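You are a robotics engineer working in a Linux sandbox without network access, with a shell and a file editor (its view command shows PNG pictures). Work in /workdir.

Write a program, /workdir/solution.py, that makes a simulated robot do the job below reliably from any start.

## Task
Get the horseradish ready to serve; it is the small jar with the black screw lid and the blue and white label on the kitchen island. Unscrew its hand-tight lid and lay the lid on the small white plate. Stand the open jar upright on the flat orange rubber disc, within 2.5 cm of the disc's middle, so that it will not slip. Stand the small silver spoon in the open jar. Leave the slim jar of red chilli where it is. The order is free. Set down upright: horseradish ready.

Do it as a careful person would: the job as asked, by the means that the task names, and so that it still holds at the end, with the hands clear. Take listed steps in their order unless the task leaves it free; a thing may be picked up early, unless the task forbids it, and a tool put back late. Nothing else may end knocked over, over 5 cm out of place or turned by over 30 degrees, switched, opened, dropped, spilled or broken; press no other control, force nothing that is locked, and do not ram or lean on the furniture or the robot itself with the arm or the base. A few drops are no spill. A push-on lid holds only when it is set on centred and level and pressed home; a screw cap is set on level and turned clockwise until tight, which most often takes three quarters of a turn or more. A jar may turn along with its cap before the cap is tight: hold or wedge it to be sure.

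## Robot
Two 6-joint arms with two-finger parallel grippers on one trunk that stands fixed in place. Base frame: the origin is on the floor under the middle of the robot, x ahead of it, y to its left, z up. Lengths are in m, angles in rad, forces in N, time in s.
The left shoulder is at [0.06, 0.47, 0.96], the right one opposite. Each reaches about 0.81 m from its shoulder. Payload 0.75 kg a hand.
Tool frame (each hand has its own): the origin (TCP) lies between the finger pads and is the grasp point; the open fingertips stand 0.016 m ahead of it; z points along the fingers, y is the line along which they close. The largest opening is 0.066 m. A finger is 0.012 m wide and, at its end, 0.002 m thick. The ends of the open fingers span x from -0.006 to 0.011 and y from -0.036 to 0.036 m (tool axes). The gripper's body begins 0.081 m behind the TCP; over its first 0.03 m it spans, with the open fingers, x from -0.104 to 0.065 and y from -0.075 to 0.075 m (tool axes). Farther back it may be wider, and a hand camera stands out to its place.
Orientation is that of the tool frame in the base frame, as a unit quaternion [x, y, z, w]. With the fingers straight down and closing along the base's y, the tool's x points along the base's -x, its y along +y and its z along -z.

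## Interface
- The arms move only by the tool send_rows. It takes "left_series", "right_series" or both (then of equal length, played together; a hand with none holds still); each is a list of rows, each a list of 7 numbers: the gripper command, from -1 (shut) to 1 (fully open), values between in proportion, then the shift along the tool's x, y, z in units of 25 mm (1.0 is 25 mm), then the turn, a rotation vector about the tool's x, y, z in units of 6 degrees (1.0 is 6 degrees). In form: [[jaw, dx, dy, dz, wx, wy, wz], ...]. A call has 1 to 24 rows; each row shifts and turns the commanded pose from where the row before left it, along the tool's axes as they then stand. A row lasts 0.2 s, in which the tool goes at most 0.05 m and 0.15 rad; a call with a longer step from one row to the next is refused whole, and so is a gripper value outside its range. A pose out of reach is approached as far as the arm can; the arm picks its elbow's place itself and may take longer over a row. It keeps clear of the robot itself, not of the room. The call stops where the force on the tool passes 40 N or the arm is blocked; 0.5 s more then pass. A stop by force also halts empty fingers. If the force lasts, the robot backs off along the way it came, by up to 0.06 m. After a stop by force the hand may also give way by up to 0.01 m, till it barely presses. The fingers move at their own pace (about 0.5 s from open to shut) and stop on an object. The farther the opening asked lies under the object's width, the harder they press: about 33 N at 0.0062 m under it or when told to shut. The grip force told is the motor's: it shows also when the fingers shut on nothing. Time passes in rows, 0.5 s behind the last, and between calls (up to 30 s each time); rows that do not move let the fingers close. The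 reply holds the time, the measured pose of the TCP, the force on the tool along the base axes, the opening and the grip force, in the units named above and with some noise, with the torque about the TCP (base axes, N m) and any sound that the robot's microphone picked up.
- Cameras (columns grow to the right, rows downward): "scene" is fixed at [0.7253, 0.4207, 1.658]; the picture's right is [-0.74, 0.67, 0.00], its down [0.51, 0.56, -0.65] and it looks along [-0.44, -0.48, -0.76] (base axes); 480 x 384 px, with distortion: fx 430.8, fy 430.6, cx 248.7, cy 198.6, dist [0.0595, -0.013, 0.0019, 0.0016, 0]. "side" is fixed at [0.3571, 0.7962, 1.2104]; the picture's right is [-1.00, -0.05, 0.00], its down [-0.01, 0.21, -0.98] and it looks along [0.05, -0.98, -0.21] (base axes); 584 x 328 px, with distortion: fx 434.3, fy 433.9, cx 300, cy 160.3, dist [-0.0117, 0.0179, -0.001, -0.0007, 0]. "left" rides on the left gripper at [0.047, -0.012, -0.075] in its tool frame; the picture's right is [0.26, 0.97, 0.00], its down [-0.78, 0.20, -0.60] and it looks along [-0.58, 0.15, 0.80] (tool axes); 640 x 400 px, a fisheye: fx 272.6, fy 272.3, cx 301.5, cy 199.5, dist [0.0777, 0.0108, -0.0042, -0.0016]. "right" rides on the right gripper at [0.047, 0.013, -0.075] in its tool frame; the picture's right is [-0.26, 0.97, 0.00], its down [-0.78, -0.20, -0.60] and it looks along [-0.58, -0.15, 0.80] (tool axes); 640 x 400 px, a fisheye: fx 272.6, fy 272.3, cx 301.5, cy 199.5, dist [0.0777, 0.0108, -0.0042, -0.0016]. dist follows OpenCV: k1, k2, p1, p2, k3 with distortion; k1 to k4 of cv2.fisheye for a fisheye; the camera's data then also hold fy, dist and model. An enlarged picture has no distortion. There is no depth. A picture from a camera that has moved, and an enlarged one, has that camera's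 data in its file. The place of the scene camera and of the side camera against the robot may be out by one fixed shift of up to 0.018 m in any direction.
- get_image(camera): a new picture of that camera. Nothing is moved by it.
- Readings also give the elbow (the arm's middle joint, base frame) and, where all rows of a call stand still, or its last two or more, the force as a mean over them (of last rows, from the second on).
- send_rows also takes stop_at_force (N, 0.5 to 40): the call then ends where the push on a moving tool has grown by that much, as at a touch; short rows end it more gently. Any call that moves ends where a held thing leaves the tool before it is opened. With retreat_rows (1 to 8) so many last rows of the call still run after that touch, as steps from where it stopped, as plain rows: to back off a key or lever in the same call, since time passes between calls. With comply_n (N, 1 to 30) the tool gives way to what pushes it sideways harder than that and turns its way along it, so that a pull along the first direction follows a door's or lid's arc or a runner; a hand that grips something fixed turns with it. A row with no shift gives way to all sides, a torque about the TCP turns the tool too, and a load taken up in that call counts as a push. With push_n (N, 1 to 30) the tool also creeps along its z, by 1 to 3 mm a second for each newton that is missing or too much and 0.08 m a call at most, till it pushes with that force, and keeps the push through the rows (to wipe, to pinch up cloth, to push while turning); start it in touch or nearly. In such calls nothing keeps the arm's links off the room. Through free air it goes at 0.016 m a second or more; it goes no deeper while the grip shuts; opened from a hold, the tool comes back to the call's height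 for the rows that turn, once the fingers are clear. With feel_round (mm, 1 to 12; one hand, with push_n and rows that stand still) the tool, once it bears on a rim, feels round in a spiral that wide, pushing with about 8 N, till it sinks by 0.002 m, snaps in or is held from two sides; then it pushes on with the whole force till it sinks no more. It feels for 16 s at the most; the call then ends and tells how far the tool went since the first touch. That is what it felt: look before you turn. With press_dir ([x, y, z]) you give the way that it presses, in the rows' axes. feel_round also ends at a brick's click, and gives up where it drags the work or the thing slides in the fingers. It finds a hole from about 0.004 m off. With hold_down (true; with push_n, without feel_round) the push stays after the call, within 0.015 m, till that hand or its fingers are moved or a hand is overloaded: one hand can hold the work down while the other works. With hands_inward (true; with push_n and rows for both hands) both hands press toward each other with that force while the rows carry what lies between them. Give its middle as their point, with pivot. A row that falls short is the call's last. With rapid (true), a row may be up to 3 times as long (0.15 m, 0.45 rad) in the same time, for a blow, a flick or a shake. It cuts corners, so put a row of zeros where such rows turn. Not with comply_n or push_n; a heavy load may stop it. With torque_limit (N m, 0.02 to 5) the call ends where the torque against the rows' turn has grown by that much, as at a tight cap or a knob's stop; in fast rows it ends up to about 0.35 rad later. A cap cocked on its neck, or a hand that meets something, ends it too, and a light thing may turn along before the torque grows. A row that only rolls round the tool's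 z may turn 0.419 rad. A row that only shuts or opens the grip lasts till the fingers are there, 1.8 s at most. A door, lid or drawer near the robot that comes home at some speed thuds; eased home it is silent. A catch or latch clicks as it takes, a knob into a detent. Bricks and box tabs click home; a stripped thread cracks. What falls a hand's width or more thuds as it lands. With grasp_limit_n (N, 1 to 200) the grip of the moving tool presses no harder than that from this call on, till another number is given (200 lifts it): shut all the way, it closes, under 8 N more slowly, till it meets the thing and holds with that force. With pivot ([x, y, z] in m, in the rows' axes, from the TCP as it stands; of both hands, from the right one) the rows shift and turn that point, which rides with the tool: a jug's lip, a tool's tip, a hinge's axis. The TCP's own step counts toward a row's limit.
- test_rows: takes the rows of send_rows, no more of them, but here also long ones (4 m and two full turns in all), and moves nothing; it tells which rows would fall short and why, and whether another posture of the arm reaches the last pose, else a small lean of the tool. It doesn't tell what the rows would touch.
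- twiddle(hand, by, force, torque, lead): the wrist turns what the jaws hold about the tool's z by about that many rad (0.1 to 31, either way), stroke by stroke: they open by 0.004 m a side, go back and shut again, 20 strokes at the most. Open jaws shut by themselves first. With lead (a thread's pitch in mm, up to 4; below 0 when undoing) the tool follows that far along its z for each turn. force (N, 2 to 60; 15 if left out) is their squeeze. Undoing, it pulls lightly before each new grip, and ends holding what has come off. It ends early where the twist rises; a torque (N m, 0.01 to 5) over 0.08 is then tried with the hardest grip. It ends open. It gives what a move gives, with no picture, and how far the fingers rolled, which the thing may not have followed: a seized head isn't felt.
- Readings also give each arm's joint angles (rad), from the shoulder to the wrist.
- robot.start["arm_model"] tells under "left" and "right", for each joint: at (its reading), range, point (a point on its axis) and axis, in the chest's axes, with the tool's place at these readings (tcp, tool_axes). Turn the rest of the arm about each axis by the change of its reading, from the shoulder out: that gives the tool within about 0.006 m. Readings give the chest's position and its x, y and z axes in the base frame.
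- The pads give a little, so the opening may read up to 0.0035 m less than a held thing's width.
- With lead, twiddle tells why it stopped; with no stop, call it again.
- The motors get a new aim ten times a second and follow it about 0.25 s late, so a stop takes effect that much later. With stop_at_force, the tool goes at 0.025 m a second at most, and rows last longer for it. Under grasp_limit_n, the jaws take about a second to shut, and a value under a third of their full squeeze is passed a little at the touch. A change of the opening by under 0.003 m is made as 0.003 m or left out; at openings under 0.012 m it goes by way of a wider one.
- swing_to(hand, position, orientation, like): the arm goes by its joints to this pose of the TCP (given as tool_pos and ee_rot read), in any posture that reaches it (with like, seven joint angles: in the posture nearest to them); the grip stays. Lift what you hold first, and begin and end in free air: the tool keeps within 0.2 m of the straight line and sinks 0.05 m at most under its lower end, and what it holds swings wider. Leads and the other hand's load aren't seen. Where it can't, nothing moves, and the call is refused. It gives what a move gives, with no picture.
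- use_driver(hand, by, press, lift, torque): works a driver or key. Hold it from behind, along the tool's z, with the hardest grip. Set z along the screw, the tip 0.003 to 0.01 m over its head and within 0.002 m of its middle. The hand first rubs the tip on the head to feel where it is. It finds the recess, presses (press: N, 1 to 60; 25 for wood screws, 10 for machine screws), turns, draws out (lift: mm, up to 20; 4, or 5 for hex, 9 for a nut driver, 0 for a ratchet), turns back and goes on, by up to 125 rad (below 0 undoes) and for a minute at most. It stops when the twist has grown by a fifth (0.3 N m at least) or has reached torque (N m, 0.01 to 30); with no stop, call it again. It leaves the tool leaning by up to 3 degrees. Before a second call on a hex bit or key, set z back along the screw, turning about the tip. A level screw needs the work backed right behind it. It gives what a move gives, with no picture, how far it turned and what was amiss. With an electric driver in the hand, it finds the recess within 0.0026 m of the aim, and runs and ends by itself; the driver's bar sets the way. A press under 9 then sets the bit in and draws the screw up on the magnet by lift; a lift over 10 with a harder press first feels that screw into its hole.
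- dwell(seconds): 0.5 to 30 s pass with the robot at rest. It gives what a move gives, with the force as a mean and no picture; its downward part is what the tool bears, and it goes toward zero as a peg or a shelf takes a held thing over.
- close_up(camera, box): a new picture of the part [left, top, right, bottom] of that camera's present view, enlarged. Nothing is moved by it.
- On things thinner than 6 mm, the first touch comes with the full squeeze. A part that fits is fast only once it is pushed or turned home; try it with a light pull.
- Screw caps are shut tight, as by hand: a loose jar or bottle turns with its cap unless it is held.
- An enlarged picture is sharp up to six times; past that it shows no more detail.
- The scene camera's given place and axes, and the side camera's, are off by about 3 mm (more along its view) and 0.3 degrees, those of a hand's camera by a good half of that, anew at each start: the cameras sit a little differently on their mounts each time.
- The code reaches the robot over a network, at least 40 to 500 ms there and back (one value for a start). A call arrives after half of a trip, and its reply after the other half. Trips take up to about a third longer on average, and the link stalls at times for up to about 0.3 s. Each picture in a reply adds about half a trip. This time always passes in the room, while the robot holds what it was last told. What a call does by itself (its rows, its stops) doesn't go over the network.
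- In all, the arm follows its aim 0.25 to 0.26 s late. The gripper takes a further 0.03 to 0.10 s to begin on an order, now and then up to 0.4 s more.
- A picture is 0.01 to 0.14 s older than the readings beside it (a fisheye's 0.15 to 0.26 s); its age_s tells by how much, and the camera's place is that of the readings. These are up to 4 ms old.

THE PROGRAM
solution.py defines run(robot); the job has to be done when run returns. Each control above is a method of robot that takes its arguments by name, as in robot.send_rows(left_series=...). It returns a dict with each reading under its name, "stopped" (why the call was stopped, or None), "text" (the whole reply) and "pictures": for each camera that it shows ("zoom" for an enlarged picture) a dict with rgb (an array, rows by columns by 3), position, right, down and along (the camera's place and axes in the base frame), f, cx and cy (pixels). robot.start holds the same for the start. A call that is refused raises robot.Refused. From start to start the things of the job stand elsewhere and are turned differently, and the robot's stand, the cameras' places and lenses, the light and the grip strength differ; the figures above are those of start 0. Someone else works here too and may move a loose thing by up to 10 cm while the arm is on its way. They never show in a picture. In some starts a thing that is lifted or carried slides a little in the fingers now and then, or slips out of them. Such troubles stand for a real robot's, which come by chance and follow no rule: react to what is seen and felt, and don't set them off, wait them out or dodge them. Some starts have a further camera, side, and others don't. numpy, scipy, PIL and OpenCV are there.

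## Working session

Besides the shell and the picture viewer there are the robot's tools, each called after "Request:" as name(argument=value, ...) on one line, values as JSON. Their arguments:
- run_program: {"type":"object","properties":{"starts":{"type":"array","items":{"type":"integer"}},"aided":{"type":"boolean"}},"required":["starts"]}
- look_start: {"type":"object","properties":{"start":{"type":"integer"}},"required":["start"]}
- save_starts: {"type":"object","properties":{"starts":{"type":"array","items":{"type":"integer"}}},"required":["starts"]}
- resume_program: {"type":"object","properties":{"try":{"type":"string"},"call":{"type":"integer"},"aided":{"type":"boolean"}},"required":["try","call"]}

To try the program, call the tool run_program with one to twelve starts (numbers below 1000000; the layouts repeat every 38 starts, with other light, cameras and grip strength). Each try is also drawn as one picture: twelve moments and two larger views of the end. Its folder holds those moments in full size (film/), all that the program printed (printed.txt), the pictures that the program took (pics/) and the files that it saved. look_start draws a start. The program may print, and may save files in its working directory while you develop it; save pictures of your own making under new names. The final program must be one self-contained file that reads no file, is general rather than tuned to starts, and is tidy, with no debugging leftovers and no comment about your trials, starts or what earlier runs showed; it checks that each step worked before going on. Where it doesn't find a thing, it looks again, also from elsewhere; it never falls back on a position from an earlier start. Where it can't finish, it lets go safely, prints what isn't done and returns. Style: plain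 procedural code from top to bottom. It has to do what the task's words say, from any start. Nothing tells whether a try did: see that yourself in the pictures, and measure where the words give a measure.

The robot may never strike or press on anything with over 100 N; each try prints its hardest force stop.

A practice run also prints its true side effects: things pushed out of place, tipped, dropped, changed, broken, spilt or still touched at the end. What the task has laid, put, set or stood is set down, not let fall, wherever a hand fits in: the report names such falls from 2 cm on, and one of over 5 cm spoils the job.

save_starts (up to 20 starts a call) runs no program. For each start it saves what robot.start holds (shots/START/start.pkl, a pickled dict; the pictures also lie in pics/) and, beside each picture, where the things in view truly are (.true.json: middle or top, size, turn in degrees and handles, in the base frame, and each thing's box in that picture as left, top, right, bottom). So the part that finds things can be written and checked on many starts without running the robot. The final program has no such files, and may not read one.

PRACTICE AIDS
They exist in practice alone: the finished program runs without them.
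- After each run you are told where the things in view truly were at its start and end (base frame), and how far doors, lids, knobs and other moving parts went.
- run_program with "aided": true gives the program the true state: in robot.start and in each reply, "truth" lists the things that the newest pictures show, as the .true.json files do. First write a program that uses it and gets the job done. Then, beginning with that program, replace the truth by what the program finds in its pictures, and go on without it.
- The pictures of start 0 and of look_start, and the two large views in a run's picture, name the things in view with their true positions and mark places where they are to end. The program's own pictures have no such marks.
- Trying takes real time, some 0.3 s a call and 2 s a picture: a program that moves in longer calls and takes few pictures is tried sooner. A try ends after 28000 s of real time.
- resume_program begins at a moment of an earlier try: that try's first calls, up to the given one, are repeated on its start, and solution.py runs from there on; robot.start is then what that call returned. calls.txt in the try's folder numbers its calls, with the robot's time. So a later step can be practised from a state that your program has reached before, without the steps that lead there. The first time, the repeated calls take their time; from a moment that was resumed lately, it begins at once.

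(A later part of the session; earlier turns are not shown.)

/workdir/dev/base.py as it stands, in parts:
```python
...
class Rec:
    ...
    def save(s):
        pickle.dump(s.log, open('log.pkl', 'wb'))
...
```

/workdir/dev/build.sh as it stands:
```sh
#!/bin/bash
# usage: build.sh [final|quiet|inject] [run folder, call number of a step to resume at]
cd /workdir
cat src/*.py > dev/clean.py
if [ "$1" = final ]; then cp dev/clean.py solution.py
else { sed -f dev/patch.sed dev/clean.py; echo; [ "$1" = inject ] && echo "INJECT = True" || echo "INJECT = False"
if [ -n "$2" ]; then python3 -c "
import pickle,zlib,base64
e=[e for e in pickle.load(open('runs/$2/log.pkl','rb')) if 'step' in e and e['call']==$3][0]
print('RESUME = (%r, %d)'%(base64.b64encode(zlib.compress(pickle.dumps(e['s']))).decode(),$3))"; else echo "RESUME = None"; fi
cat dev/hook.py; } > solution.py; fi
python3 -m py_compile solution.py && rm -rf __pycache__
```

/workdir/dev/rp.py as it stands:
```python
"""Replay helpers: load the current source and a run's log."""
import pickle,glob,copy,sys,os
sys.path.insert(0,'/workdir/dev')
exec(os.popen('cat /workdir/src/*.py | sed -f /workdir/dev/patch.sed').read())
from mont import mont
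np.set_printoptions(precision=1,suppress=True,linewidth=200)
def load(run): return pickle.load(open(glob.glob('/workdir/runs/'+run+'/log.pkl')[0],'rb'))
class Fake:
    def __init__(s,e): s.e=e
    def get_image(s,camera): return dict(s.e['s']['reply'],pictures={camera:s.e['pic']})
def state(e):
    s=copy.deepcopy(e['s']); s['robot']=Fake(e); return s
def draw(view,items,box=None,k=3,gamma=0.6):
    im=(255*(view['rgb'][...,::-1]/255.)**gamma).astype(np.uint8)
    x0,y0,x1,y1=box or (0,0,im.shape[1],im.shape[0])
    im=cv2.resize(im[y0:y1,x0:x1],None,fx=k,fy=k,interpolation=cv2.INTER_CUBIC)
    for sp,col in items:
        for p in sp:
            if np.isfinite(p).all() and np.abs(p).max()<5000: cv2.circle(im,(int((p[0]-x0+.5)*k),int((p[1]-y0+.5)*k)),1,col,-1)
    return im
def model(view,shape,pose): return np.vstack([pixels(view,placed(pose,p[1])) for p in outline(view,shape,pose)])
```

```bash
cd /workdir; cat src/b_vision.py
```

```text
# ---------------------------------------------------------------- pictures

def pixels(view, points):
    """Where points, given in the camera's frame, lie in its picture."""
    x, y, z = np.moveaxis(points, -1, 0)
    k = view.get("dist")
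    if view.get("model") == "fisheye":
        off_axis = np.hypot(x, y) + 1e-12
        angle = np.arctan2(off_axis, z)
        a2 = np.minimum(angle, 1.5) ** 2
        scale = angle * (1 + a2 * (k[0] + a2 * (k[1] + a2 * (k[2] + a2 * k[3])))) / off_axis
        a, b = x * scale, y * scale
    else:
        a, b = x / np.maximum(z, 1e-3), y / np.maximum(z, 1e-3)
        if k is not None:
            r2 = np.minimum(a * a + b * b, 2.0)
            scale = 1 + r2 * (k[0] + r2 * (k[1] + r2 * k[4]))
            a, b = (a * scale + 2 * k[2] * a * b + k[3] * (r2 + 2 * a * a),
                    b * scale + 2 * k[3] * a * b + k[2] * (r2 + 2 * b * b))
    return np.stack([view["cx"] + view["f"] * a, view["cy"] + view.get("fy", view["f"]) * b], -1)


def sample(image, spots, order=1):
    """The image's values at pixel spots; 0 outside it for order 0."""
    mode = "nearest" if order else "constant"
    return map_coordinates(image, [spots[..., 1], spots[..., 0]], order=order, mode=mode)


def make_view(s, camera, picture):
    """A picture with its camera's pose, its usable pixels and the cues that mark each thing."""
    view = dict(picture, camera=camera)
    pose = frame(picture["position"], np.column_stack([picture[k] for k in ("right", "down", "along")]))
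    view["mount"] = np.linalg.inv(reading(s, camera) if camera in HANDS else frame(picture["position"])) @ pose
    height, width = picture["rgb"].shape[:2]
    hidden = np.zeros((height, width), np.uint8)
    if camera in HANDS:
        columns, rows = np.meshgrid(np.arange(width), np.arange(height))
        hidden[np.hypot(columns - view["cx"], rows - view["cy"]) > 1.2 * view["f"]] = 1
        tool = np.linalg.inv(view["mount"])
        inward = np.array([0, (FULL_OPENING - opening(s, camera)) / 2, 0])
        for side in (1, -1):
            for piece in FINGER:
                corners = (np.array(piece) / 1000 - inward) * [1, side, 1]
                wire = np.vstack([np.linspace(a, b, 6) for a in corners for b in corners])
                spots = np.clip(pixels(view, placed(tool, wire)), -3000, 3000).astype(np.int32)
                cv2.fillConvexPoly(hidden, cv2.convexHull(spots), 1)
        hidden = cv2.dilate(hidden, np.ones((9, 9), np.uint8))
    view["usable"] = hidden == 0
    rgb = cv2.GaussianBlur(picture["rgb"].astype(np.float32), (0, 0), 0.7)
    red, green, blue = cv2.split(rgb)
    view["cue"] = {
        "dark": -np.sqrt(np.minimum(rgb.mean(2), 150) + 10) / 6,
        "blue": np.maximum(blue - red, -15) / 70,
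        "orange": 4 * (red - green) / (red + green + 20),
        "white": blue / 100,
        "silver": (blue - 0.65 * red) / 55,
        "glass": np.sqrt(rgb + 10) / 6,
    }
    return view


def contour(view, pose, points, count, hull):
    """Evenly spread points of a closed outline and their outward normals in the picture."""
    spots = pixels(view, placed(pose, points))
    if hull:
        points = points[cv2.convexHull(spots.astype(np.float32), returnPoints=False)[:, 0]]
    points = np.vstack([points, points[:1]])
    spots = pixels(view, placed(pose, points))
    run_length = np.r_[0, np.cumsum(np.linalg.norm(np.diff(spots, axis=0), axis=1))]
    marks = np.linspace(0, run_length[-1], count, endpoint=False)

    def at(offset):
        return np.stack([np.interp((marks + offset) % run_length[-1], run_length, c) for c in points.T], 1)

    along = pixels(view, placed(pose, at(1.5))) - pixels(view, placed(pose, at(-1.5)))
    normals = along[:, ::-1] * [1, -1] / (np.linalg.norm(along, axis=1)[:, None] + 1e-9)
    return at(0), normals * np.sign(cv2.contourArea(spots.astype(np.float32), True))


def outline(view, shape, pose):
    """A shape's outline as seen at a pose in the camera's frame: parts of (cue, points, normals)."""
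    eye = np.linalg.inv(pose)[:3, 3]

    def part(cue, points, count, hull=False, keep=lambda height: height < 1):
        points, normals = contour(view, pose, points, count, hull)
        return cue, points[keep(points[:, 2])], normals[keep(points[:, 2])]

    def round_part(cue, rings, count, **options):
        return part(cue, np.vstack([ring(*size) for size in rings]), count, len(rings) > 1, **options)

    if shape == "plate":
        return [round_part("white", PLATE, 80)]
    if shape == "disc":
        return [round_part("orange", DISC, 50)]
    if shape == "chilli":
        return [round_part("glass", CHILLI, 50, keep=lambda height: np.abs(height - 0.062) > 0.008)]
    if shape == "lid":
        return [round_part("dark", LID, 60, keep=lambda height: (height > 0.002) | (eye[2] > 0.004))]
    if shape == "spoon":
        points = np.vstack([SPOON, np.array(SPOON)[:0:-1] * [1, -1, 1]])
        return [part("silver", points, 80, keep=lambda height: height > 0.0054),
                part("silver", points, 60, keep=lambda height: height < 0.0054)]
    near_side = 0.03 * np.array([level(heading_of(eye) + angle) for angle in np.linspace(-1, 1, 30)])
    band = np.vstack([near_side + UP * BLUE_BAND[0], near_side[::-1] + UP * BLUE_BAND[1]])
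    if shape == "jar":
        cue, points, normals = outline(view, "lid", pose @ frame(UP * LID_SEAT))[0]
        top = cue, points + UP * LID_SEAT, normals
    else:
        top = round_part("glass", JAR_MOUTH, 40)
    return [round_part("glass", JAR_BODY, 70, keep=lambda height: height < 0.055),
            part("blue", band, 50, keep=lambda height: np.abs(height - np.mean(BLUE_BAND)) > 0.0098), top]


def edges(view, cue, spots, normals, reach):
    """The strongest edge near each spot along its normal; which were found; which could be seen."""
    steps = np.arange(-reach - 2, reach + 2.01, 0.5)
    lines = spots[:, None] + normals[:, None] * steps[None, :, None]
    sideways = normals[:, None, ::-1] * [1, -1]
    slopes = [gaussian_filter1d(sum(sample(layer, lines + k * sideways) for k in (-1, 0, 1)) / 3, 1.5, 1, order=1)
              for layer in cv2.split(view["cue"][cue])]
    strength = 2 * (np.sqrt(np.mean(np.square(slopes), 0)) if cue == "glass" else -slopes[0])
    usable = sample(view["usable"], lines, 0)
    best = (strength * usable * np.exp(-0.5 * (steps / reach) ** 2))[:, 4:-4].argmax(1) + 4
    index = np.arange(len(spots))
    before, peak, after = (strength[index, best + k] for k in (-1, 0, 1))
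    offset = steps[best] + 0.25 * np.clip((after - before) / np.maximum(2 * peak - before - after, 1e-6), -1, 1)
    found = usable[index, best - 3] & usable[index, best + 3] & (peak >= np.maximum(before, after))
    return spots + normals * offset[:, None], peak * found, sample(view["usable"], spots, 0)


def solve(misses, information, start, softness):
    """Robust least squares under a Gaussian prior about zero; gives the change and its information."""
    change = start.copy()
    for _ in range(5):
        miss = misses(change)
        slope = np.stack([(misses(change + 1e-5 * unit) - miss) / 1e-5 for unit in np.eye(len(change))], 1)
        weighted = slope.T / (1 + (miss / softness) ** 2)
        gained = weighted @ slope
        change -= np.linalg.solve(gained + information, weighted @ miss + information @ change)
    return change, gained


def rough_poses(view, shape, guess, cov):
    """The few poses, within the guess's uncertainty, at which the outline lies best on edges."""
    parts = outline(view, shape, guess)
    points = np.vstack([part[1] for part in parts])

    def middle(change):
        return pixels(view, placed(nudged(guess, change), points)).mean(0)

    centre = middle(np.zeros(6))
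    slope = np.stack([middle(1e-4 * unit) - centre for unit in np.eye(6)], 1) / 1e-4
    slack = np.clip(3 * np.sqrt(np.diag(slope @ cov @ slope.T)), 4, 70)
    step = int(np.ceil(slack.max() / 16))
    grid = np.meshgrid(*(np.arange(-n, n + 1) * step for n in slack.astype(int) // step))
    offsets = np.stack(grid, -1).reshape(-1, 2)
    blur = max(1.0, 0.8 * step)
    gradients = [[(cv2.Sobel(layer, -1, 1, 0) * view["usable"], cv2.Sobel(layer, -1, 0, 1) * view["usable"])
                  for layer in cv2.split(cv2.GaussianBlur(view["cue"][cue], (0, 0), blur))] for cue, _, _ in parts]
    draws = np.random.default_rng(0).standard_normal((60, 6)) * np.linspace(0, 1.6, 60)[:, None]
    ranked = []
    for draw in draws:
        change = np.linalg.cholesky(cov) @ draw
        for _ in range(2):
            change[:3] -= np.linalg.pinv(slope[:, :3]) @ (middle(change) - centre)
        score = -0.1 * ((offsets / slack) ** 2).sum(1) - 0.002 * draw @ draw
        for (cue, own, normals), layers in zip(parts, gradients):
            spots = np.round(pixels(view, placed(nudged(guess, change), own))).astype(int) + offsets[:, None]
            columns, rows = np.moveaxis(np.clip(spots, 0, np.array(view["usable"].shape[::-1]) - 1), -1, 0)
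            slopes = [dx[rows, columns] * normals[:, 0] + dy[rows, columns] * normals[:, 1] for dx, dy in layers]
            strength = np.mean(np.abs(slopes), 0) if cue == "glass" else -slopes[0]
            score += np.tanh(1.2 * blur * strength).sum(1) / len(points)
        change[:3] += np.linalg.pinv(slope[:, :3]) @ offsets[score.argmax()]
        ranked.append((score.max(), change))
    return [nudged(guess, change) for _, change in sorted(ranked, key=lambda item: -item[0])[:3]], 3 + step


def refine(view, shape, guess, information, widest):
    """Draw an outline onto the nearest edges; the quality of each part is its share that lies on clear ones."""
    change = np.zeros(6)
    tolerance = 0.7 + 0.0005 * view["f"] / np.linalg.norm(guess[:3, 3])
    for reach in (max(widest, 4 * tolerance), 3 * tolerance, 2 * tolerance, 2 * tolerance):
        pose = nudged(guess, change)
        parts = []
        for index, (cue, points, normals) in enumerate(outline(view, shape, pose)):
            spots, strength, seen = edges(view, cue, pixels(view, placed(pose, points)), normals, int(reach) + 1)
            columns = points, spots, normals, strength, np.full(len(points), index)
            parts.append([column[strength > 0.03] for column in columns] + [seen])
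        points, spots, normals, strength, owner, seen = (np.concatenate(column) for column in zip(*parts))
        if len(points) < 12:
            return None

        def misses(trial):
            return np.sum((pixels(view, placed(nudged(guess, trial), points)) - spots) * normals, 1) / tolerance

        change, _ = solve(misses, information, change, reach / tolerance / 3)
    support = (np.abs(misses(change)) < 1) * np.minimum(strength / 0.08, 1)
    shares = np.bincount(owner, support, len(parts)) / [max(part[-1].sum(), 10) for part in parts]
    good = shares[owner] > 0.25
    return {"points": points[good], "spots": spots[good], "normals": normals[good] / tolerance,
            "quality": shares.sum() / min(len(parts), 2) * (seen.mean() > 0.4)}


def in_sight(view, shape, pose):
    """Whether enough of a shape would show at a pose in the camera's frame, and not edge on."""
    eye = np.linalg.inv(pose)[:3, 3]
    steepness = (abs(eye[2]) if shape == "spoon" else eye[2]) / np.linalg.norm(eye)
    if pose[2, 3] < 0.01 or (shape in ("plate", "lid", "spoon") and steepness < 0.3):
        return False
    points = np.vstack([part[1] for part in outline(view, shape, pose)])
    return sample(view["usable"], pixels(view, placed(pose, points)), 0).mean() > 0.4


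def trace(view, shape, guess, cov, needed):
    """Fit a shape to the picture near a guessed pose in the camera's frame; None if it is not there."""
    poses, widest = rough_poses(view, shape, guess, cov)
    fits = [refine(view, shape, pose, np.linalg.inv(cov), widest) for pose in poses]
    fit = max(fits, key=lambda fit: fit["quality"] if fit else 0)
    return fit if fit and fit["quality"] > needed else None


def handle_contrast(view, jar):
    """How clearly a thin bar sticks out of the mouth of a jar, whose pose is in the camera's frame."""
    best = 0.0
    for heading in np.arange(72) * 5 * DEG:
        for lean in np.array([8, 14, 20, 26]) * DEG:
            rises = np.linspace(0.006, 0.036, 12)[:, None]
            line = level(heading) * (0.018 + np.tan(lean) * rises) + UP * (JAR_MOUTH[0][1] + rises)
            spots = pixels(view, placed(jar, line))
            along = spots[-1] - spots[0]
            if np.linalg.norm(along) < 12 or not sample(view["usable"], spots, 0).all():
                continue
            aside = along[::-1] * [1, -1] / np.linalg.norm(along) * 0.008 * view["f"] / np.linalg.norm(jar[:3, 3])
            left, middle, right = (sample(view["cue"]["silver"], spots + k * aside) for k in (-1, 0, 1))
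            best = max(best, np.percentile(middle - np.maximum(left, right), 25))
    return best


def candidates(view, shape, eye, around):
    """Likely poses of a shape on the table, from a plan view; around a place, if one is given."""
    cue, radius, height, gap, least, full = BLOBS[shape]
    if shape == "spoon":
        middle = np.array([(x, 0, 0) for x in np.linspace(-0.055, 0.015, 6)])
        bowl = np.array([level(a) for a in np.linspace(-2.2, 2.2, 8)])
        inner = np.vstack([middle, middle, bowl * [0.013, 0.007, 0] + [0.0455, 0, 0]])
        outer = np.vstack([middle + [0, 0.012, 0], middle - [0, 0.012, 0], bowl * [0.032, 0.021, 0] + [0.0455, 0, 0]])
        headings = np.arange(60) * 6 * DEG
    else:
        inner = np.vstack([ring(radius - gap, 0, 16), ring(0.3 * radius, 0, 16)])
        outer = np.vstack([ring(radius + gap, 0, 16)] * 2)
        headings = [0.0]
    cell, border = 0.0025, 48
    xs, ys = (np.arange(low - border * cell, high + border * cell, cell) for low, high in WORK_AREA)
    plan = np.stack(np.broadcast_arrays(xs[:, None], ys[None], TABLE + height), -1)
    spots = pixels(view, placed(np.linalg.inv(eye), plan))
    values = np.where(sample(view["usable"], spots, 0), sample(view["cue"][cue], spots), np.float32(np.nan))

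    def moved_plan(point):
        i, j = np.round(point[:2] / cell).astype(int) + border
        return values[i:i + len(xs) - 2 * border, j:j + len(ys) - 2 * border]

    scores = []
    for heading in headings:
        axes = turn(UP * heading)
        inside, outside = (np.array([moved_plan(axes @ point) for point in points]) for points in (inner, outer))
        contrast = np.clip((inside - outside) / full, -1, np.where(inside > least, 1, 0))
        scores.append(np.nansum(contrast, 0) / np.maximum(np.isfinite(contrast).sum(0), 0.75 * len(inner)))
    which, score = np.argmax(scores, 0), cv2.GaussianBlur(np.max(scores, 0).astype(np.float32), (0, 0), 0.7)
    if around is not None:
        score *= np.linalg.norm(plan[border:-border, border:-border, :2] - around[:2], axis=2) < 0.13
    found = []
    while len(found) < 3 and score.max() > 0.4:
        i, j = np.unravel_index(score.argmax(), score.shape)
        found.append(frame([xs[i + border], ys[j + border], TABLE], turn(UP * headings[which[i, j]])))
        cv2.circle(score, (int(j), int(i)), int(max(radius, 0.035) / cell), 0, -1)
    return found
```

```bash
cd /workdir; cat src/c_filter.py; cat dev/p5.py
```

```text
# ---------------------------------------------------------------- what is where

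def reading(s, hand):
    """The tool's pose as the motors tell it."""
    return frame(s["reply"][hand + "_tool_pos"], Rotation.from_quat(s["reply"][hand + "_ee_rot"]).as_matrix())


def opening(s, hand):
    return s["reply"][hand + "_opening"]


def note(s, reply):
    """Keep the robot's newest readings."""
    s["reply"] = reply
    s["joints"] = {hand: inverse(s["arm"][hand], reading(s, hand), np.delete(reply[hand + "_joint angles"], 2))
                   for hand in HANDS}


def true_joints(s, hand, poses=None):
    return s["joints"][hand] + (poses or s["pose"])[hand + " joints"]


def where(s, name, poses=None):
    """The true pose of a hand or a thing in the base frame."""
    poses = poses or s["pose"]
    if name in HANDS:
        return forward(s["arm"][name], true_joints(s, name, poses)) @ poses[name]
    holder = s["holder"].get(name)
    return where(s, holder, poses) @ poses[name] if holder else poses[name]


def known(s, name):
    return name in s["pose"] and (not s["holder"][name] or known(s, s["holder"][name]))


def carrier(s, name):
    """The hand that holds a thing, if any."""
    holder = s["holder"].get(name)
    return holder if holder is None or holder in HANDS else carrier(s, holder)


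def capped(s):
    return s["holder"].get("lid") == "jar"


def spot(s, name):
    return where(s, name)[:3, 3]


def camera_pose(s, view, poses=None):
    camera = view["camera"]
    if camera in HANDS:
        return where(s, camera, poses) @ view["mount"]
    return shifted((poses or s["pose"])[camera] @ view["mount"], view["position"])


def changed(s, change):
    """All estimates with a change of the filter's numbers applied."""
    poses = dict(s["pose"])
    for name, pose in s["pose"].items():
        if change[SLOT[name]].any():
            poses[name] = pose + change[SLOT[name]] if pose.ndim == 1 else nudged(pose, change[SLOT[name]])
    return poses


def slope_of(s, pose_from):
    """How a pose that follows from the estimates goes with each of the filter's numbers."""
    pose = pose_from(s["pose"])
    return np.stack([difference(pose, pose_from(changed(s, 1e-4 * unit))) for unit in np.eye(len(s["cov"]))], 1) / 1e-4


def doubt(s, name, spread):
    """Widen the uncertainty of a pose by so much along and about each axis."""
    s["cov"][SLOT[name], SLOT[name]] += np.diag(np.square(spread))


def assume(s, name, pose, spread, holder=None):
    """Start afresh with a pose, in the base frame or in that of what holds the thing."""
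    s["pose"][name], s["holder"][name] = pose, holder
    s["cov"][SLOT[name], :] = s["cov"][:, SLOT[name]] = 0
    doubt(s, name, spread)


def forget(s, name):
    del s["pose"][name], s["holder"][name]


def derive(s, name, pose_from, spread, holder):
    """Give a thing a pose that follows from the estimates, and with it their errors."""
    slope = np.eye(len(s["cov"]))
    slope[SLOT[name]] = slope_of(s, pose_from)
    s["pose"][name], s["holder"][name], s["cov"] = pose_from(s["pose"]), holder, slope @ s["cov"] @ slope.T
    doubt(s, name, spread)


def loosely(shift, degrees):
    return np.repeat([shift, degrees * DEG], 3)


def resting(name, spread):
    """The uncertainty of a thing that lies level somewhere within spread."""
    height, tilt = (0.007, 0.12) if name == "lid" else (0.0004, 0.003)
    return [spread, spread, height, tilt, tilt, 8 * spread if name == "spoon" else 0.001]


def take(s, hand, name):
    """Note that a hand has shut on a thing."""
    derive(s, name, lambda poses: np.linalg.inv(where(s, hand, poses)) @ where(s, name, poses), loosely(0.002, 2), hand)


def leave(s, name, floor):
    """Note that a thing now stands free at a given height."""
    def standing(poses):
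        pose = where(s, name, poses)
        return frame([pose[0, 3], pose[1, 3], floor], turn(UP * heading_of(pose[:3, 0])))

    derive(s, name, standing, resting(name, 0.003), None)


def shape_of(s, name):
    return "open jar" if name == "jar" and not capped(s) else name


def seen_at(s, view, name, poses):
    """The pose of a thing's outline in the camera's frame."""
    return np.linalg.inv(camera_pose(s, view, poses)) @ where(s, name, poses) @ poses["outline"]


def learn(s, view, name, fit):
    """Correct all estimates by the edges that a thing's outline was fitted to."""
    def misses(trial):
        spots = pixels(view, placed(seen_at(s, view, name, changed(s, trial)), fit["points"]))
        return np.sum((spots - fit["spots"]) * fit["normals"], 1) / 1.5

    information = np.linalg.inv(s["cov"])
    change, _ = solve(misses, information, np.zeros(len(information)), 20.0)
    change, gained = solve(misses, information, change, 0.6)
    s["pose"], s["cov"] = changed(s, change), np.linalg.inv(information + gained)
    assume(s, "outline", np.eye(4), loosely(0.0006, 0.4))


def follow(s, view, name, needed):
    """Fit a thing near where it is expected; tells whether it was there."""
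    if name == "spoon" and s["holder"][name] == "jar":
        return handle_contrast(view, seen_at(s, view, "jar", s["pose"])) > 0.25
    shape, guess = shape_of(s, name), seen_at(s, view, name, s["pose"])
    if not in_sight(view, shape, guess):
        return False
    slope = slope_of(s, lambda poses: seen_at(s, view, name, poses))
    may_have_slid = shape == "open jar" and s["holder"][name] == view["camera"] and needed == SURE
    for slide in (0.0, 0.007, 0.014, 0.021, 0.028) if may_have_slid else (0.0,):
        fit = trace(view, shape, guess @ frame(-UP * slide), slope @ s["cov"] @ slope.T, needed)
        if fit is not None:
            s["pose"][name] = s["pose"][name] @ frame(-UP * slide)
            learn(s, view, name, fit)
            return True
    return False


def seek(s, view, name):
    """Search for a thing, within a hand's breadth of where it was or else everywhere, and start afresh with it."""
    if name == "lid" and not known(s, name) and known(s, "jar"):
        assume(s, name, frame(UP * LID_SEAT), loosely(0.002, 2), "jar")
        if follow(s, view, name, SURE):
            return True
        forget(s, name)
    shape, camera = shape_of(s, name), camera_pose(s, view)
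    slope = slope_of(s, lambda poses: camera_pose(s, view, poses))
    wobble = np.sqrt(np.diag(slope @ s["cov"] @ slope.T)[3:].max()) + DEG
    blur = 0.012 if shape in ("chilli", "open jar") else 0.005
    cov = np.eye(6) * wobble ** 2
    cov[:3, :3] = camera[:3, :3].T @ np.diag([blur, blur, 0.003 + 0.1 * wobble]) ** 2 @ camera[:3, :3]
    needed = LIKELY if shape == "chilli" else SURE if known(s, name) else (SURE + LIKELY) / 2
    top = JAR_MOUTH[0][1] if name == "jar" else 0.0
    for pose in candidates(view, shape, camera, spot(s, name) if known(s, name) else None):
        if name == "chilli" and known(s, "disc") and np.linalg.norm(spot(s, "disc") - pose[:3, 3]) < 0.075:
            continue
        guess = np.linalg.inv(camera) @ pose
        steep = camera[2, 3] - TABLE - top > 0.3 * np.linalg.norm(guess[:3, 3])
        fit = trace(view, shape, guess, cov, needed) if steep and in_sight(view, shape, guess) else None
        if fit is not None:
            assume(s, name, pose, resting(name, 0.05))
            learn(s, view, name, fit)
            return True
    return False


def look(s, camera, *wanted):
    """Take a picture and update all that it shows, searching for the wanted things; gives those that it shows."""
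    view = make_view(s, camera, s["robot"].get_image(camera=camera)["pictures"][camera])
    for hand in HANDS:
        travelled = min(np.abs(s["joints"][hand] - s["posture"][hand]).max(), 1.0)
        doubt(s, hand, loosely(0.0002 + 0.002 * travelled, 0.05 + 0.5 * travelled))
    s["posture"] = s["joints"]
    shown = set()
    for needed in (SURE, LIKELY):
        shown |= {name for name in BULK if name not in shown and known(s, name) and follow(s, view, name, needed)}
    if capped(s) and "lid" in shown:
        shown.add("jar")
    return shown | {name for name in wanted if name not in shown and not carrier(s, name) and seek(s, view, name)}


"""Spoon moved 5-10 cm after the jar stands on the disc: can it be taken?"""
from p2 import *
rng=np.random.default_rng(int(sys.argv[1])); n=0; bad=[]
for k in range(38):
    s=world(k); assume(s,'lid',frame(spot(s,'plate')+UP*.005),resting('lid',.002)); assume(s,'jar',frame(spot(s,'disc')+UP*.003),resting('jar',.002)); P=where(s,'spoon')
    for _ in range(5):
        Q=shifted(P,level(rng.uniform(0,7))*rng.uniform(.05,.1)); line=placed(Q,np.linspace([-.067,0,0],[.067,0,0],9))
        if min(np.linalg.norm((line-spot(s,m))[:,:2],axis=1).min()-BULK[m][0] for m in('disc','chilli'))<.016: continue
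        s['pose']['spoon']=Q; n+=1; w,hand,pitch=plan_spoon_grasp(s)
        if w<.25:
            g=spoon_grasp(Q,pitch); bad.append('%d (%.3f %.3f) disc (%.3f %.3f) w %.2f %s %d ease %.2f on %.2f'%(k,*Q[:2,3],*spot(s,'disc')[:2],w,hand,pitch/DEG,ease(s,hand,[g]),plan_spoon_way(s,hand,np.linalg.inv(g)@Q)[0]))
print('\n'.join(bad),n)
```

```bash
cd /workdir; export OMP_NUM_THREADS=1; dev/build.sh final; cd dev; (timeout 550 python3 mock.py 0 > /tmp/m0.txt 2>&1 &  timeout 550 python3 mock.py 1 > /tmp/m1.txt 2>&1; wait); cat /tmp/m0.txt /tmp/m1.txt | cut -c1-150; cd ..; awk 'length>120' solution.py | wc -l; python3 -m pyflakes solution.py 2>&1 | head
```

```text
0 L J S; 2 L J S; 4 L J S; 6 L J S; 8 L J S; 10 L J fetch_jar S; 12 L J S; 14 L J fetch_jar S; 16 L J S; 18 L J S; 20 L J S; 22 L J S; 24 L J S; 26 L 
0
python3.13: No module named pyflakes
```

```bash
cd /workdir/dev; export OMP_NUM_THREADS=1; cat mock.py | tail -20; cat /tmp/m1.txt | head; nproc; ps aux --sort=-%cpu | head -5
```

```text
                if np.linalg.norm(placed(now(n),off)-pose[hand][:3,3])<.022:
                    op[hand]=w
                    if not(n=='lid' and cap[0]): held[n]=(hand,np.linalg.inv(pose[hand])@now(n))
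                    break
        note(s,reply())
    def look(s,camera,*wanted):
        for n in BULK:
            if n=='lid' and capped(s) or (n=='spoon' and s['holder'].get(n)=='jar') or carrier(s,n): continue
            if known(s,n) or n in wanted: assume(s,n,now(n),resting(n,.002))
        return {n for n in BULK if known(s,n)}
    old={n:getattr(rp,n) for n in('move','set_jaws','look','lid_to_plate','jar_to_disc','spoon_to_jar','fetch_jar')}
    for n in list(old)[3:]: setattr(rp,n,lambda s,n=n:(log.append(n),old[n](s))[1])
    rp.move,rp.set_jaws,rp.look=move,set_jaws,look
    try: rp.run(types.SimpleNamespace(start=st,Refused=KeyboardInterrupt))
    except Exception: log.append(traceback.format_exc()[-400:])
    for n,f in old.items(): setattr(rp,n,f)
    out=[x for i,x in enumerate(log) if i==0 or x[:9]!=log[i-1][:9] or ' ' not in x]
    return ' '.join(out).replace('lid_to_plate','L').replace('jar_to_disc','J').replace('spoon_to_jar','S')
if __name__=='__main__':
    for k in range(int(sys.argv[1]),38,2): print(k,dry(k),end='; ',flush=True)
1 L J S; 3 L J S; 5 L J S; 7 L J S; 9 L J S; 11 L J S; 13 L J S; 15 L J S; 17 L J S; 19 L J S; 21 L J S; 23 L J S; 25 L J S; 27 L J fetch_jar S; 29 L J S; 31 L J S; 33 L J S; 35 L J S; 37 L J S; 1
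USER       PID %CPU %MEM    VSZ   RSS TTY      STAT START   TIME COMMAND
root      5446  0.5  0.0      0     0 ?        I    12:56   0:46 [kdamond.0]
root         1  0.4  0.3  66352 13532 ?        S<Ll 07:41   1:53 /process_api --firecracker-init --addr 0.0.0.0:2024 --max-ws-buffer-size 32768 --block-local-connections --log-vsock-port 5002 --control-vsock-port 5001 --listen-vsock-port 2024 --tcp-readiness-only --auth-required
```

Request:
run_program(starts=[200,201,202,203,204,205,206,207,208,209,210,211], aided=false)

```text
start 200: the program ran to its end; ended at 390 s after 153 calls; force stops 0; side effects: none; picture: runs/016_start200/film.png
truly, at the start (base frame, m): horseradish jar middle [0.47, -0.15, 0.943], turned 180.0 degrees; rubber jar ring middle [0.579, -0.081, 0.901], turned 35.0 degrees; coffee spoon middle [0.52, 0.14, 0.903], turned -90.0 degrees; mustard jar top [0.47, -0.15, 0.904], turned 180.0 degrees
truly, at the end (base frame, m): horseradish jar middle [0.579, -0.082, 0.946], turned -176.0 degrees; rubber jar ring middle [0.579, -0.081, 0.901], turned 35.0 degrees; coffee spoon middle [0.577, -0.078, 0.967], turned -67.0 degrees; mustard jar top [0.579, -0.082, 0.907], turned -176.0 degrees; lid middle [0.54, -0.294, 0.911], turned 119.0 degrees; small plate middle [0.54, -0.29, 0.911], turned 180.0 degrees; herb jar middle [0.75, 0.05, 0.942], turned 180.0 degrees
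truly, parts that move: right stool seat slides from 0 (shut) to 140 (open) mm: 135 at the start, 135 to 135 on the way, 135 at the end

start 201: the program ran to its end; ended at 339 s after 141 calls; force stops 0; side effects: none; picture: runs/016_start201/film.png
truly, at the start (base frame, m): horseradish jar middle [0.42, -0.1, 0.943], turned -180.0 degrees; rubber jar ring middle [0.615, -0.012, 0.901], turned -62.0 degrees; coffee spoon middle [0.47, 0.19, 0.903], turned -90.0 degrees; mustard jar top [0.42, -0.1, 0.904], turned -180.0 degrees; lid middle [0.42, -0.1, 0.983], turned 180.0 degrees; small plate middle [0.49, -0.24, 0.911], turned -180.0 degrees
truly, at the end (base frame, m): horseradish jar middle [0.618, -0.016, 0.946], turned -151.0 degrees; rubber jar ring middle [0.615, -0.012, 0.901], turned -63.0 degrees; coffee spoon middle [0.615, -0.012, 0.967], turned -72.0 degrees; mustard jar top [0.618, -0.016, 0.907], turned -151.0 degrees; lid middle [0.49, -0.238, 0.911], turned 115.0 degrees; small plate middle [0.49, -0.24, 0.911], turned 180.0 degrees; herb jar middle [0.7, 0.1, 0.942], turned -180.0 degrees
truly, parts that move: right stool seat slides from 0 (shut) to 140 (open) mm: 135 at the start, 135 to 135 on the way, 135 at the end

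start 202: the program ran to its end; ended at 364 s after 145 calls; force stops 0; side effects: none; picture: runs/016_start202/film.png
truly, at the start (base frame, m): horseradish jar middle [0.42, -0.1, 0.943], turned 180.0 degrees; rubber jar ring middle [0.439, 0.031, 0.901], turned 3.0 degrees; coffee spoon middle [0.47, 0.19, 0.903], turned -90.0 degrees; mustard jar top [0.42, -0.1, 0.904], turned 180.0 degrees; lid middle [0.42, -0.1, 0.983], turned 180.0 degrees; small plate middle [0.49, -0.24, 0.911], turned 180.0 degrees
truly, at the end (base frame, m): horseradish jar middle [0.442, 0.033, 0.946], turned -178.0 degrees; rubber jar ring middle [0.439, 0.031, 0.901], turned 3.0 degrees; coffee spoon middle [0.448, 0.019, 0.974], turned 94.0 degrees; mustard jar top [0.442, 0.033, 0.907], turned -178.0 degrees; lid middle [0.487, -0.239, 0.911], turned 120.0 degrees; small plate middle [0.489, -0.24, 0.911], turned 180.0 degrees; herb jar middle [0.7, 0.1, 0.942], turned 180.0 degrees
truly, parts that move: right stool seat slides from 0 (shut) to 140 (open) mm: 135 at the start, 135 to 135 on the way, 135 at the end

start 203: the program ran to its end; ended at 300 s after 129 calls; force stops 0; side effects: none; picture: runs/016_start203/film.png
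truly, at the start (base frame, m): horseradish jar middle [0.42, -0.1, 0.943], turned -180.0 degrees; rubber jar ring middle [0.517, -0.042, 0.901], turned -174.0 degrees; coffee spoon middle [0.47, 0.19, 0.903], turned -90.0 degrees; mustard jar top [0.42, -0.1, 0.904], turned -180.0 degrees; lid middle [0.42, -0.1, 0.983], turned 180.0 degrees; small plate middle [0.49, -0.24, 0.911], turned -180.0 degrees
truly, at the end (base frame, m): horseradish jar middle [0.519, -0.042, 0.946], turned -177.0 degrees; rubber jar ring middle [0.517, -0.042, 0.901], turned -174.0 degrees; coffee spoon middle [0.526, -0.054, 0.973], turned 135.0 degrees; mustard jar top [0.519, -0.042, 0.907], turned -177.0 degrees; lid middle [0.492, -0.239, 0.911], turned 117.0 degrees; small plate middle [0.49, -0.24, 0.911], turned 180.0 degrees; herb jar middle [0.7, 0.1, 0.942], turned -180.0 degrees
truly, parts that move: right stool seat slides from 0 (shut) to 140 (open) mm: 135 at the start, 135 to 135 on the way, 135 at the end

start 204: the program ran to its end; ended at 344 s after 145 calls; force stops 0; side effects: none; picture: runs/016_start204/film.png
truly, at the start (base frame, m): horseradish jar middle [0.47, -0.15, 0.943], turned -180.0 degrees; rubber jar ring middle [0.619, -0.071, 0.901], turned -35.0 degrees; coffee spoon middle [0.52, 0.14, 0.903], turned -90.0 degrees; mustard jar top [0.47, -0.15, 0.904], turned -180.0 degrees; lid middle [0.47, -0.15, 0.983], turned 180.0 degrees; small plate middle [0.54, -0.29, 0.911], turned -180.0 degrees
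truly, at the end (base frame, m): horseradish jar middle [0.62, -0.07, 0.946], turned -179.0 degrees; rubber jar ring middle [0.619, -0.071, 0.901], turned -35.0 degrees; coffee spoon middle [0.621, -0.066, 0.967], turned -65.0 degrees; mustard jar top [0.62, -0.07, 0.907], turned -179.0 degrees; lid middle [0.546, -0.287, 0.911], turned 113.0 degrees; small plate middle [0.541, -0.29, 0.911], turned -180.0 degrees; herb jar middle [0.75, 0.05, 0.942], turned -180.0 degrees
truly, parts that move: right stool seat slides from 0 (shut) to 140 (open) mm: 135 at the start, 135 to 135 on the way, 135 at the end

start 205: the program ran to its end; ended at 312 s after 134 calls; force stops 0; side effects: none; picture: runs/016_start205/film.png
truly, at the start (base frame, m): horseradish jar middle [0.42, -0.1, 0.943], turned 180.0 degrees; rubber jar ring middle [0.613, -0.011, 0.901], turned -14.0 degrees; coffee spoon middle [0.47, 0.19, 0.903], turned -90.0 degrees; mustard jar top [0.42, -0.1, 0.904], turned 180.0 degrees; lid middle [0.42, -0.1, 0.983], turned 180.0 degrees; small plate middle [0.49, -0.24, 0.911], turned 180.0 degrees
truly, at the end (base frame, m): horseradish jar middle [0.613, -0.013, 0.946], turned -149.0 degrees; rubber jar ring middle [0.613, -0.011, 0.901], turned -14.0 degrees; coffee spoon middle [0.627, -0.016, 0.974], turned -167.0 degrees; mustard jar top [0.613, -0.013, 0.907], turned -149.0 degrees; lid middle [0.495, -0.241, 0.911], turned 120.0 degrees; small plate middle [0.491, -0.24, 0.911], turned -180.0 degrees; herb jar middle [0.7, 0.1, 0.942], turned 180.0 degrees
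truly, parts that move: right stool seat slides from 0 (shut) to 140 (open) mm: 135 at the start, 135 to 135 on the way, 135 at the end

start 206: the program ran to its end; ended at 323 s after 126 calls; force stops 0; side effects: none; picture: runs/016_start206/film.png
truly, at the start (base frame, m): horseradish jar middle [0.47, -0.15, 0.943], turned 180.0 degrees; rubber jar ring middle [0.568, -0.011, 0.901], turned 163.0 degrees; coffee spoon middle [0.52, 0.14, 0.903], turned -90.0 degrees; mustard jar top [0.47, -0.15, 0.904], turned 180.0 degrees; lid middle [0.47, -0.15, 0.983], turned 180.0 degrees; small plate middle [0.54, -0.29, 0.911], turned 180.0 degrees
truly, at the end (base frame, m): horseradish jar middle [0.568, -0.011, 0.946], turned -179.0 degrees; rubber jar ring middle [0.568, -0.011, 0.901], turned 163.0 degrees; coffee spoon middle [0.574, -0.024, 0.974], turned 103.0 degrees; mustard jar top [0.568, -0.011, 0.907], turned -179.0 degrees; lid middle [0.544, -0.285, 0.911], turned 116.0 degrees; small plate middle [0.54, -0.29, 0.911], turned 180.0 degrees; herb jar middle [0.75, 0.05, 0.942], turned 180.0 degrees
truly, parts that move: right stool seat slides from 0 (shut) to 140 (open) mm: 135 at the start, 135 to 135 on the way, 135 at the end

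start 207: the program ran to its end; ended at 339 s after 140 calls; force stops 0; side effects: none; picture: runs/016_start207/film.png
truly, at the start (base frame, m): horseradish jar middle [0.42, 0.0, 0.943], turned -180.0 degrees; rubber jar ring middle [0.567, 0.072, 0.901], turned -121.0 degrees; coffee spoon middle [0.47, 0.29, 0.903], turned -90.0 degrees; mustard jar top [0.42, 0.0, 0.904], turned -180.0 degrees; lid middle [0.42, 0.0, 0.983], turned 180.0 degrees; small plate middle [0.49, -0.14, 0.911], turned -180.0 degrees; herb jar middle [0.7, 0.2, 0.942], turned -180.0 degrees
truly, at the end (base frame, m): horseradish jar middle [0.567, 0.071, 0.946], turned -154.0 degrees; rubber jar ring middle [0.567, 0.072, 0.901], turned -121.0 degrees; coffee spoon middle [0.576, 0.061, 0.973], turned 112.0 degrees; mustard jar top [0.567, 0.071, 0.907], turned -154.0 degrees; lid middle [0.489, -0.136, 0.911], turned 121.0 degrees; small plate middle [0.491, -0.139, 0.911], turned -180.0 degrees; herb jar middle [0.7, 0.2, 0.942], turned -180.0 degrees
truly, parts that move: right stool seat slides from 0 (shut) to 140 (open) mm: 135 at the start, 135 to 135 on the way, 135 at the end

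start 208: the program ran to its end; ended at 325 s after 122 calls; force stops 0; side effects: none; picture: runs/016_start208/film.png
truly, at the start (base frame, m): horseradish jar middle [0.42, -0.1, 0.943], turned -180.0 degrees; rubber jar ring middle [0.572, 0.112, 0.901], turned -106.0 degrees; coffee spoon middle [0.47, 0.19, 0.903], turned -90.0 degrees; mustard jar top [0.42, -0.1, 0.904], turned -180.0 degrees; lid middle [0.42, -0.1, 0.983], turned 180.0 degrees; small plate middle [0.49, -0.24, 0.911], turned -180.0 degrees
truly, at the end (base frame, m): horseradish jar middle [0.572, 0.114, 0.946], turned -178.0 degrees; rubber jar ring middle [0.572, 0.112, 0.901], turned -106.0 degrees; coffee spoon middle [0.576, 0.1, 0.973], turned 115.0 degrees; mustard jar top [0.572, 0.114, 0.907], turned -178.0 degrees; lid middle [0.493, -0.234, 0.911], turned 119.0 degrees; small plate middle [0.491, -0.239, 0.911], turned -180.0 degrees; herb jar middle [0.7, 0.1, 0.942], turned -180.0 degrees
truly, parts that move: right stool seat slides from 0 (shut) to 140 (open) mm: 135 at the start, 135 to 135 on the way, 135 at the end

start 209: the program ran to its end; ended at 334 s after 133 calls; force stops 0; side effects: none; picture: runs/016_start209/film.png
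truly, at the start (base frame, m): horseradish jar middle [0.42, -0.1, 0.943], turned 180.0 degrees; rubber jar ring middle [0.455, 0.031, 0.901], turned -43.0 degrees; coffee spoon middle [0.47, 0.19, 0.903], turned -90.0 degrees; mustard jar top [0.42, -0.1, 0.904], turned 180.0 degrees; lid middle [0.42, -0.1, 0.983], turned 180.0 degrees; small plate middle [0.49, -0.24, 0.911], turned 180.0 degrees
truly, at the end (base frame, m): horseradish jar middle [0.457, 0.034, 0.946], turned -179.0 degrees; rubber jar ring middle [0.455, 0.031, 0.901], turned -43.0 degrees; coffee spoon middle [0.463, 0.02, 0.974], turned 110.0 degrees; mustard jar top [0.457, 0.034, 0.907], turned -179.0 degrees; lid middle [0.493, -0.239, 0.911], turned 115.0 degrees; small plate middle [0.491, -0.239, 0.911], turned 180.0 degrees; herb jar middle [0.7, 0.1, 0.942], turned 180.0 degrees
truly, parts that move: right stool seat slides from 0 (shut) to 140 (open) mm: 135 at the start, 135 to 135 on the way, 135 at the end

start 210: the program ran to its end; ended at 331 s after 135 calls; force stops 0; side effects: none; picture: runs/016_start210/film.png
truly, at the start (base frame, m): horseradish jar middle [0.42, -0.1, 0.943], turned 180.0 degrees; rubber jar ring middle [0.578, 0.022, 0.901], turned 78.0 degrees; coffee spoon middle [0.47, 0.19, 0.903], turned -90.0 degrees; mustard jar top [0.42, -0.1, 0.904], turned 180.0 degrees; lid middle [0.42, -0.1, 0.983], turned 180.0 degrees; small plate middle [0.49, -0.24, 0.911], turned 180.0 degrees
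truly, at the end (base frame, m): horseradish jar middle [0.579, 0.023, 0.946], turned -165.0 degrees; rubber jar ring middle [0.578, 0.022, 0.901], turned 78.0 degrees; coffee spoon middle [0.578, 0.018, 0.967], turned 97.0 degrees; mustard jar top [0.579, 0.023, 0.907], turned -165.0 degrees; lid middle [0.493, -0.235, 0.911], turned 117.0 degrees; small plate middle [0.49, -0.24, 0.911], turned 180.0 degrees; herb jar middle [0.7, 0.1, 0.942], turned 180.0 degrees
truly, parts that move: right stool seat slides from 0 (shut) to 140 (open) mm: 135 at the start, 135 to 135 on the way, 135 at the end

start 211: the program ran to its end; ended at 334 s after 142 calls; force stops 0; side effects: none; picture: runs/016_start211/film.png
truly, at the start (base frame, m): horseradish jar middle [0.42, -0.05, 0.943], turned -180.0 degrees; rubber jar ring middle [0.52, 0.079, 0.901], turned -20.0 degrees; coffee spoon middle [0.47, 0.24, 0.903], turned -90.0 degrees; mustard jar top [0.42, -0.05, 0.904], turned -180.0 degrees; lid middle [0.42, -0.05, 0.983], turned 180.0 degrees; small plate middle [0.49, -0.19, 0.911], turned -180.0 degrees; herb jar middle [0.7, 0.15, 0.942], turned -180.0 degrees
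truly, at the end (base frame, m): horseradish jar middle [0.521, 0.078, 0.946], turned 165.0 degrees; rubber jar ring middle [0.52, 0.079, 0.901], turned -20.0 degrees; coffee spoon middle [0.528, 0.065, 0.974], turned 108.0 degrees; mustard jar top [0.521, 0.078, 0.907], turned 165.0 degrees; lid middle [0.489, -0.189, 0.911], turned 121.0 degrees; small plate middle [0.491, -0.189, 0.911], turned 180.0 degrees; herb jar middle [0.7, 0.15, 0.942], turned -180.0 degrees
truly, parts that move: right stool seat slides from 0 (shut) to 140 (open) mm: 135 at the start, 135 to 135 on the way, 135 at the end
```

```bash
cd /workdir; for d in runs/016_*; do echo "$d: $(cat $d/printed.txt | head -3)"; done; ls runs/016_start200 runs/016_start200/film
```

```text
runs/016_start200: 
runs/016_start201: 
runs/016_start202: 
runs/016_start203: 
runs/016_start204: 
runs/016_start205: 
runs/016_start206: 
runs/016_start207: 
runs/016_start208: 
runs/016_start209: 
runs/016_start210: 
runs/016_start211: 
runs/016_start200:
calls.txt
film
film.png
pics
printed.txt
solution.py

runs/016_start200/film:
00_0s.png
01_26s.png
02_47s.png
03_72s.png
04_95s.png
05_120s.png
06_144s.png
07_178s.png
08_223s.png
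09_277s.png
10_331s.png
11_390s.png
```

View /workdir/runs/016_start200/film.png

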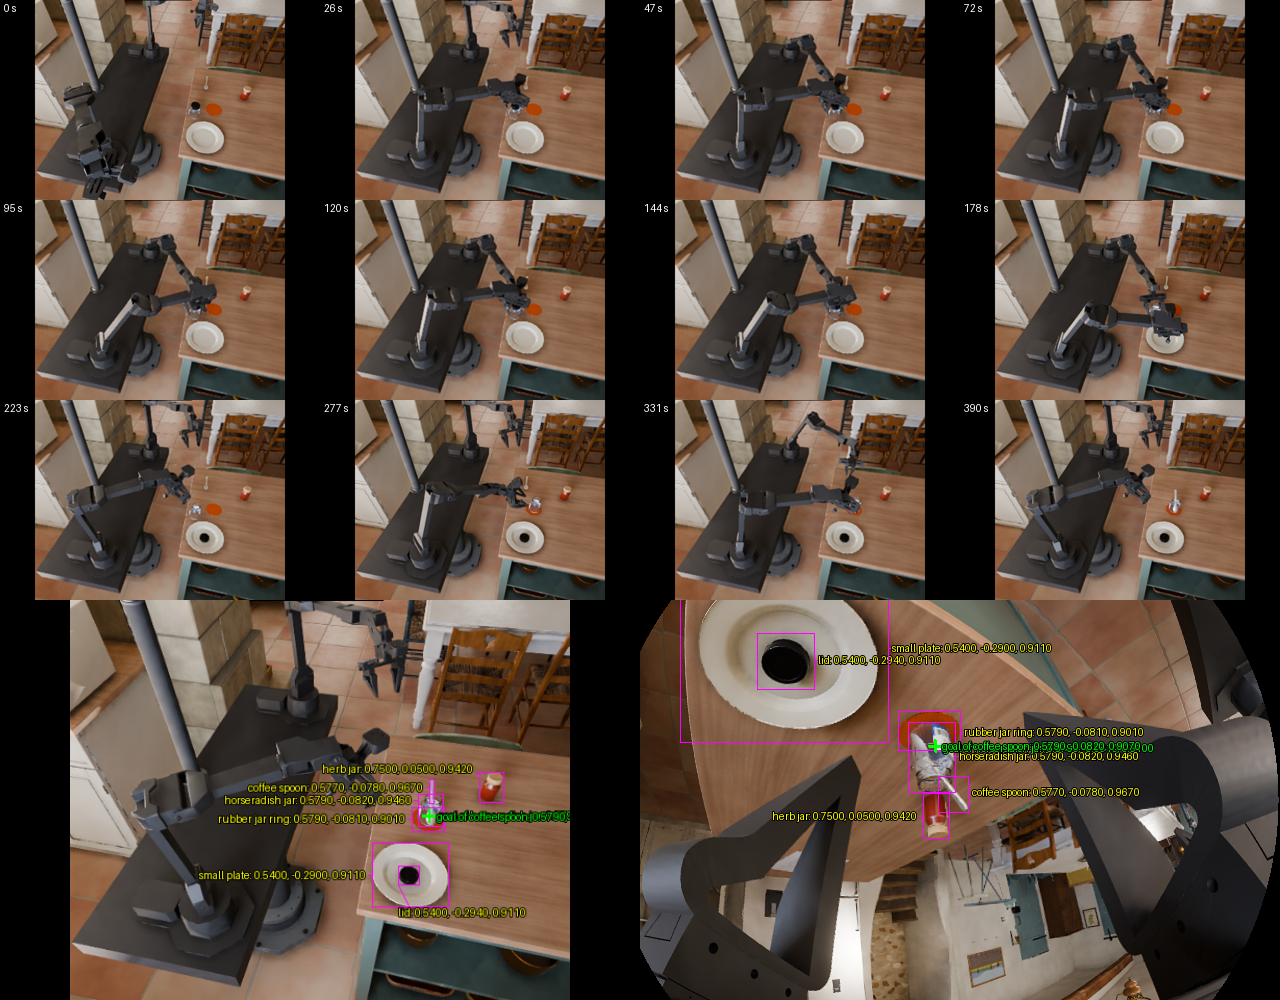

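```bash
cd /workdir; cat > dev/ends.py <<'E'
import sys,glob
from PIL import Image,ImageDraw
ds=sorted(glob.glob('runs/%s_*'%sys.argv[1])); W=Image.new('RGB',(4*340,((len(ds)+3)//4)*340))
for i,d in enumerate(ds):
    im=Image.open(sorted(glob.glob(d+'/film/*'))[-1]).convert('RGB'); w,h=im.size
    c=im.crop((int(.5*w),int(.25*h),w,int(.25*h)+w//2)).resize((340,340),Image.LANCZOS); ImageDraw.Draw(c).text((4,4),d[-8:],fill='yellow'); W.paste(c,(i%4*340,i//4*340))
W.save('dev/ends_%s.png'%sys.argv[1]); print(im.size)
E
python3 dev/ends.py 016
```

```text
(640, 400)
```

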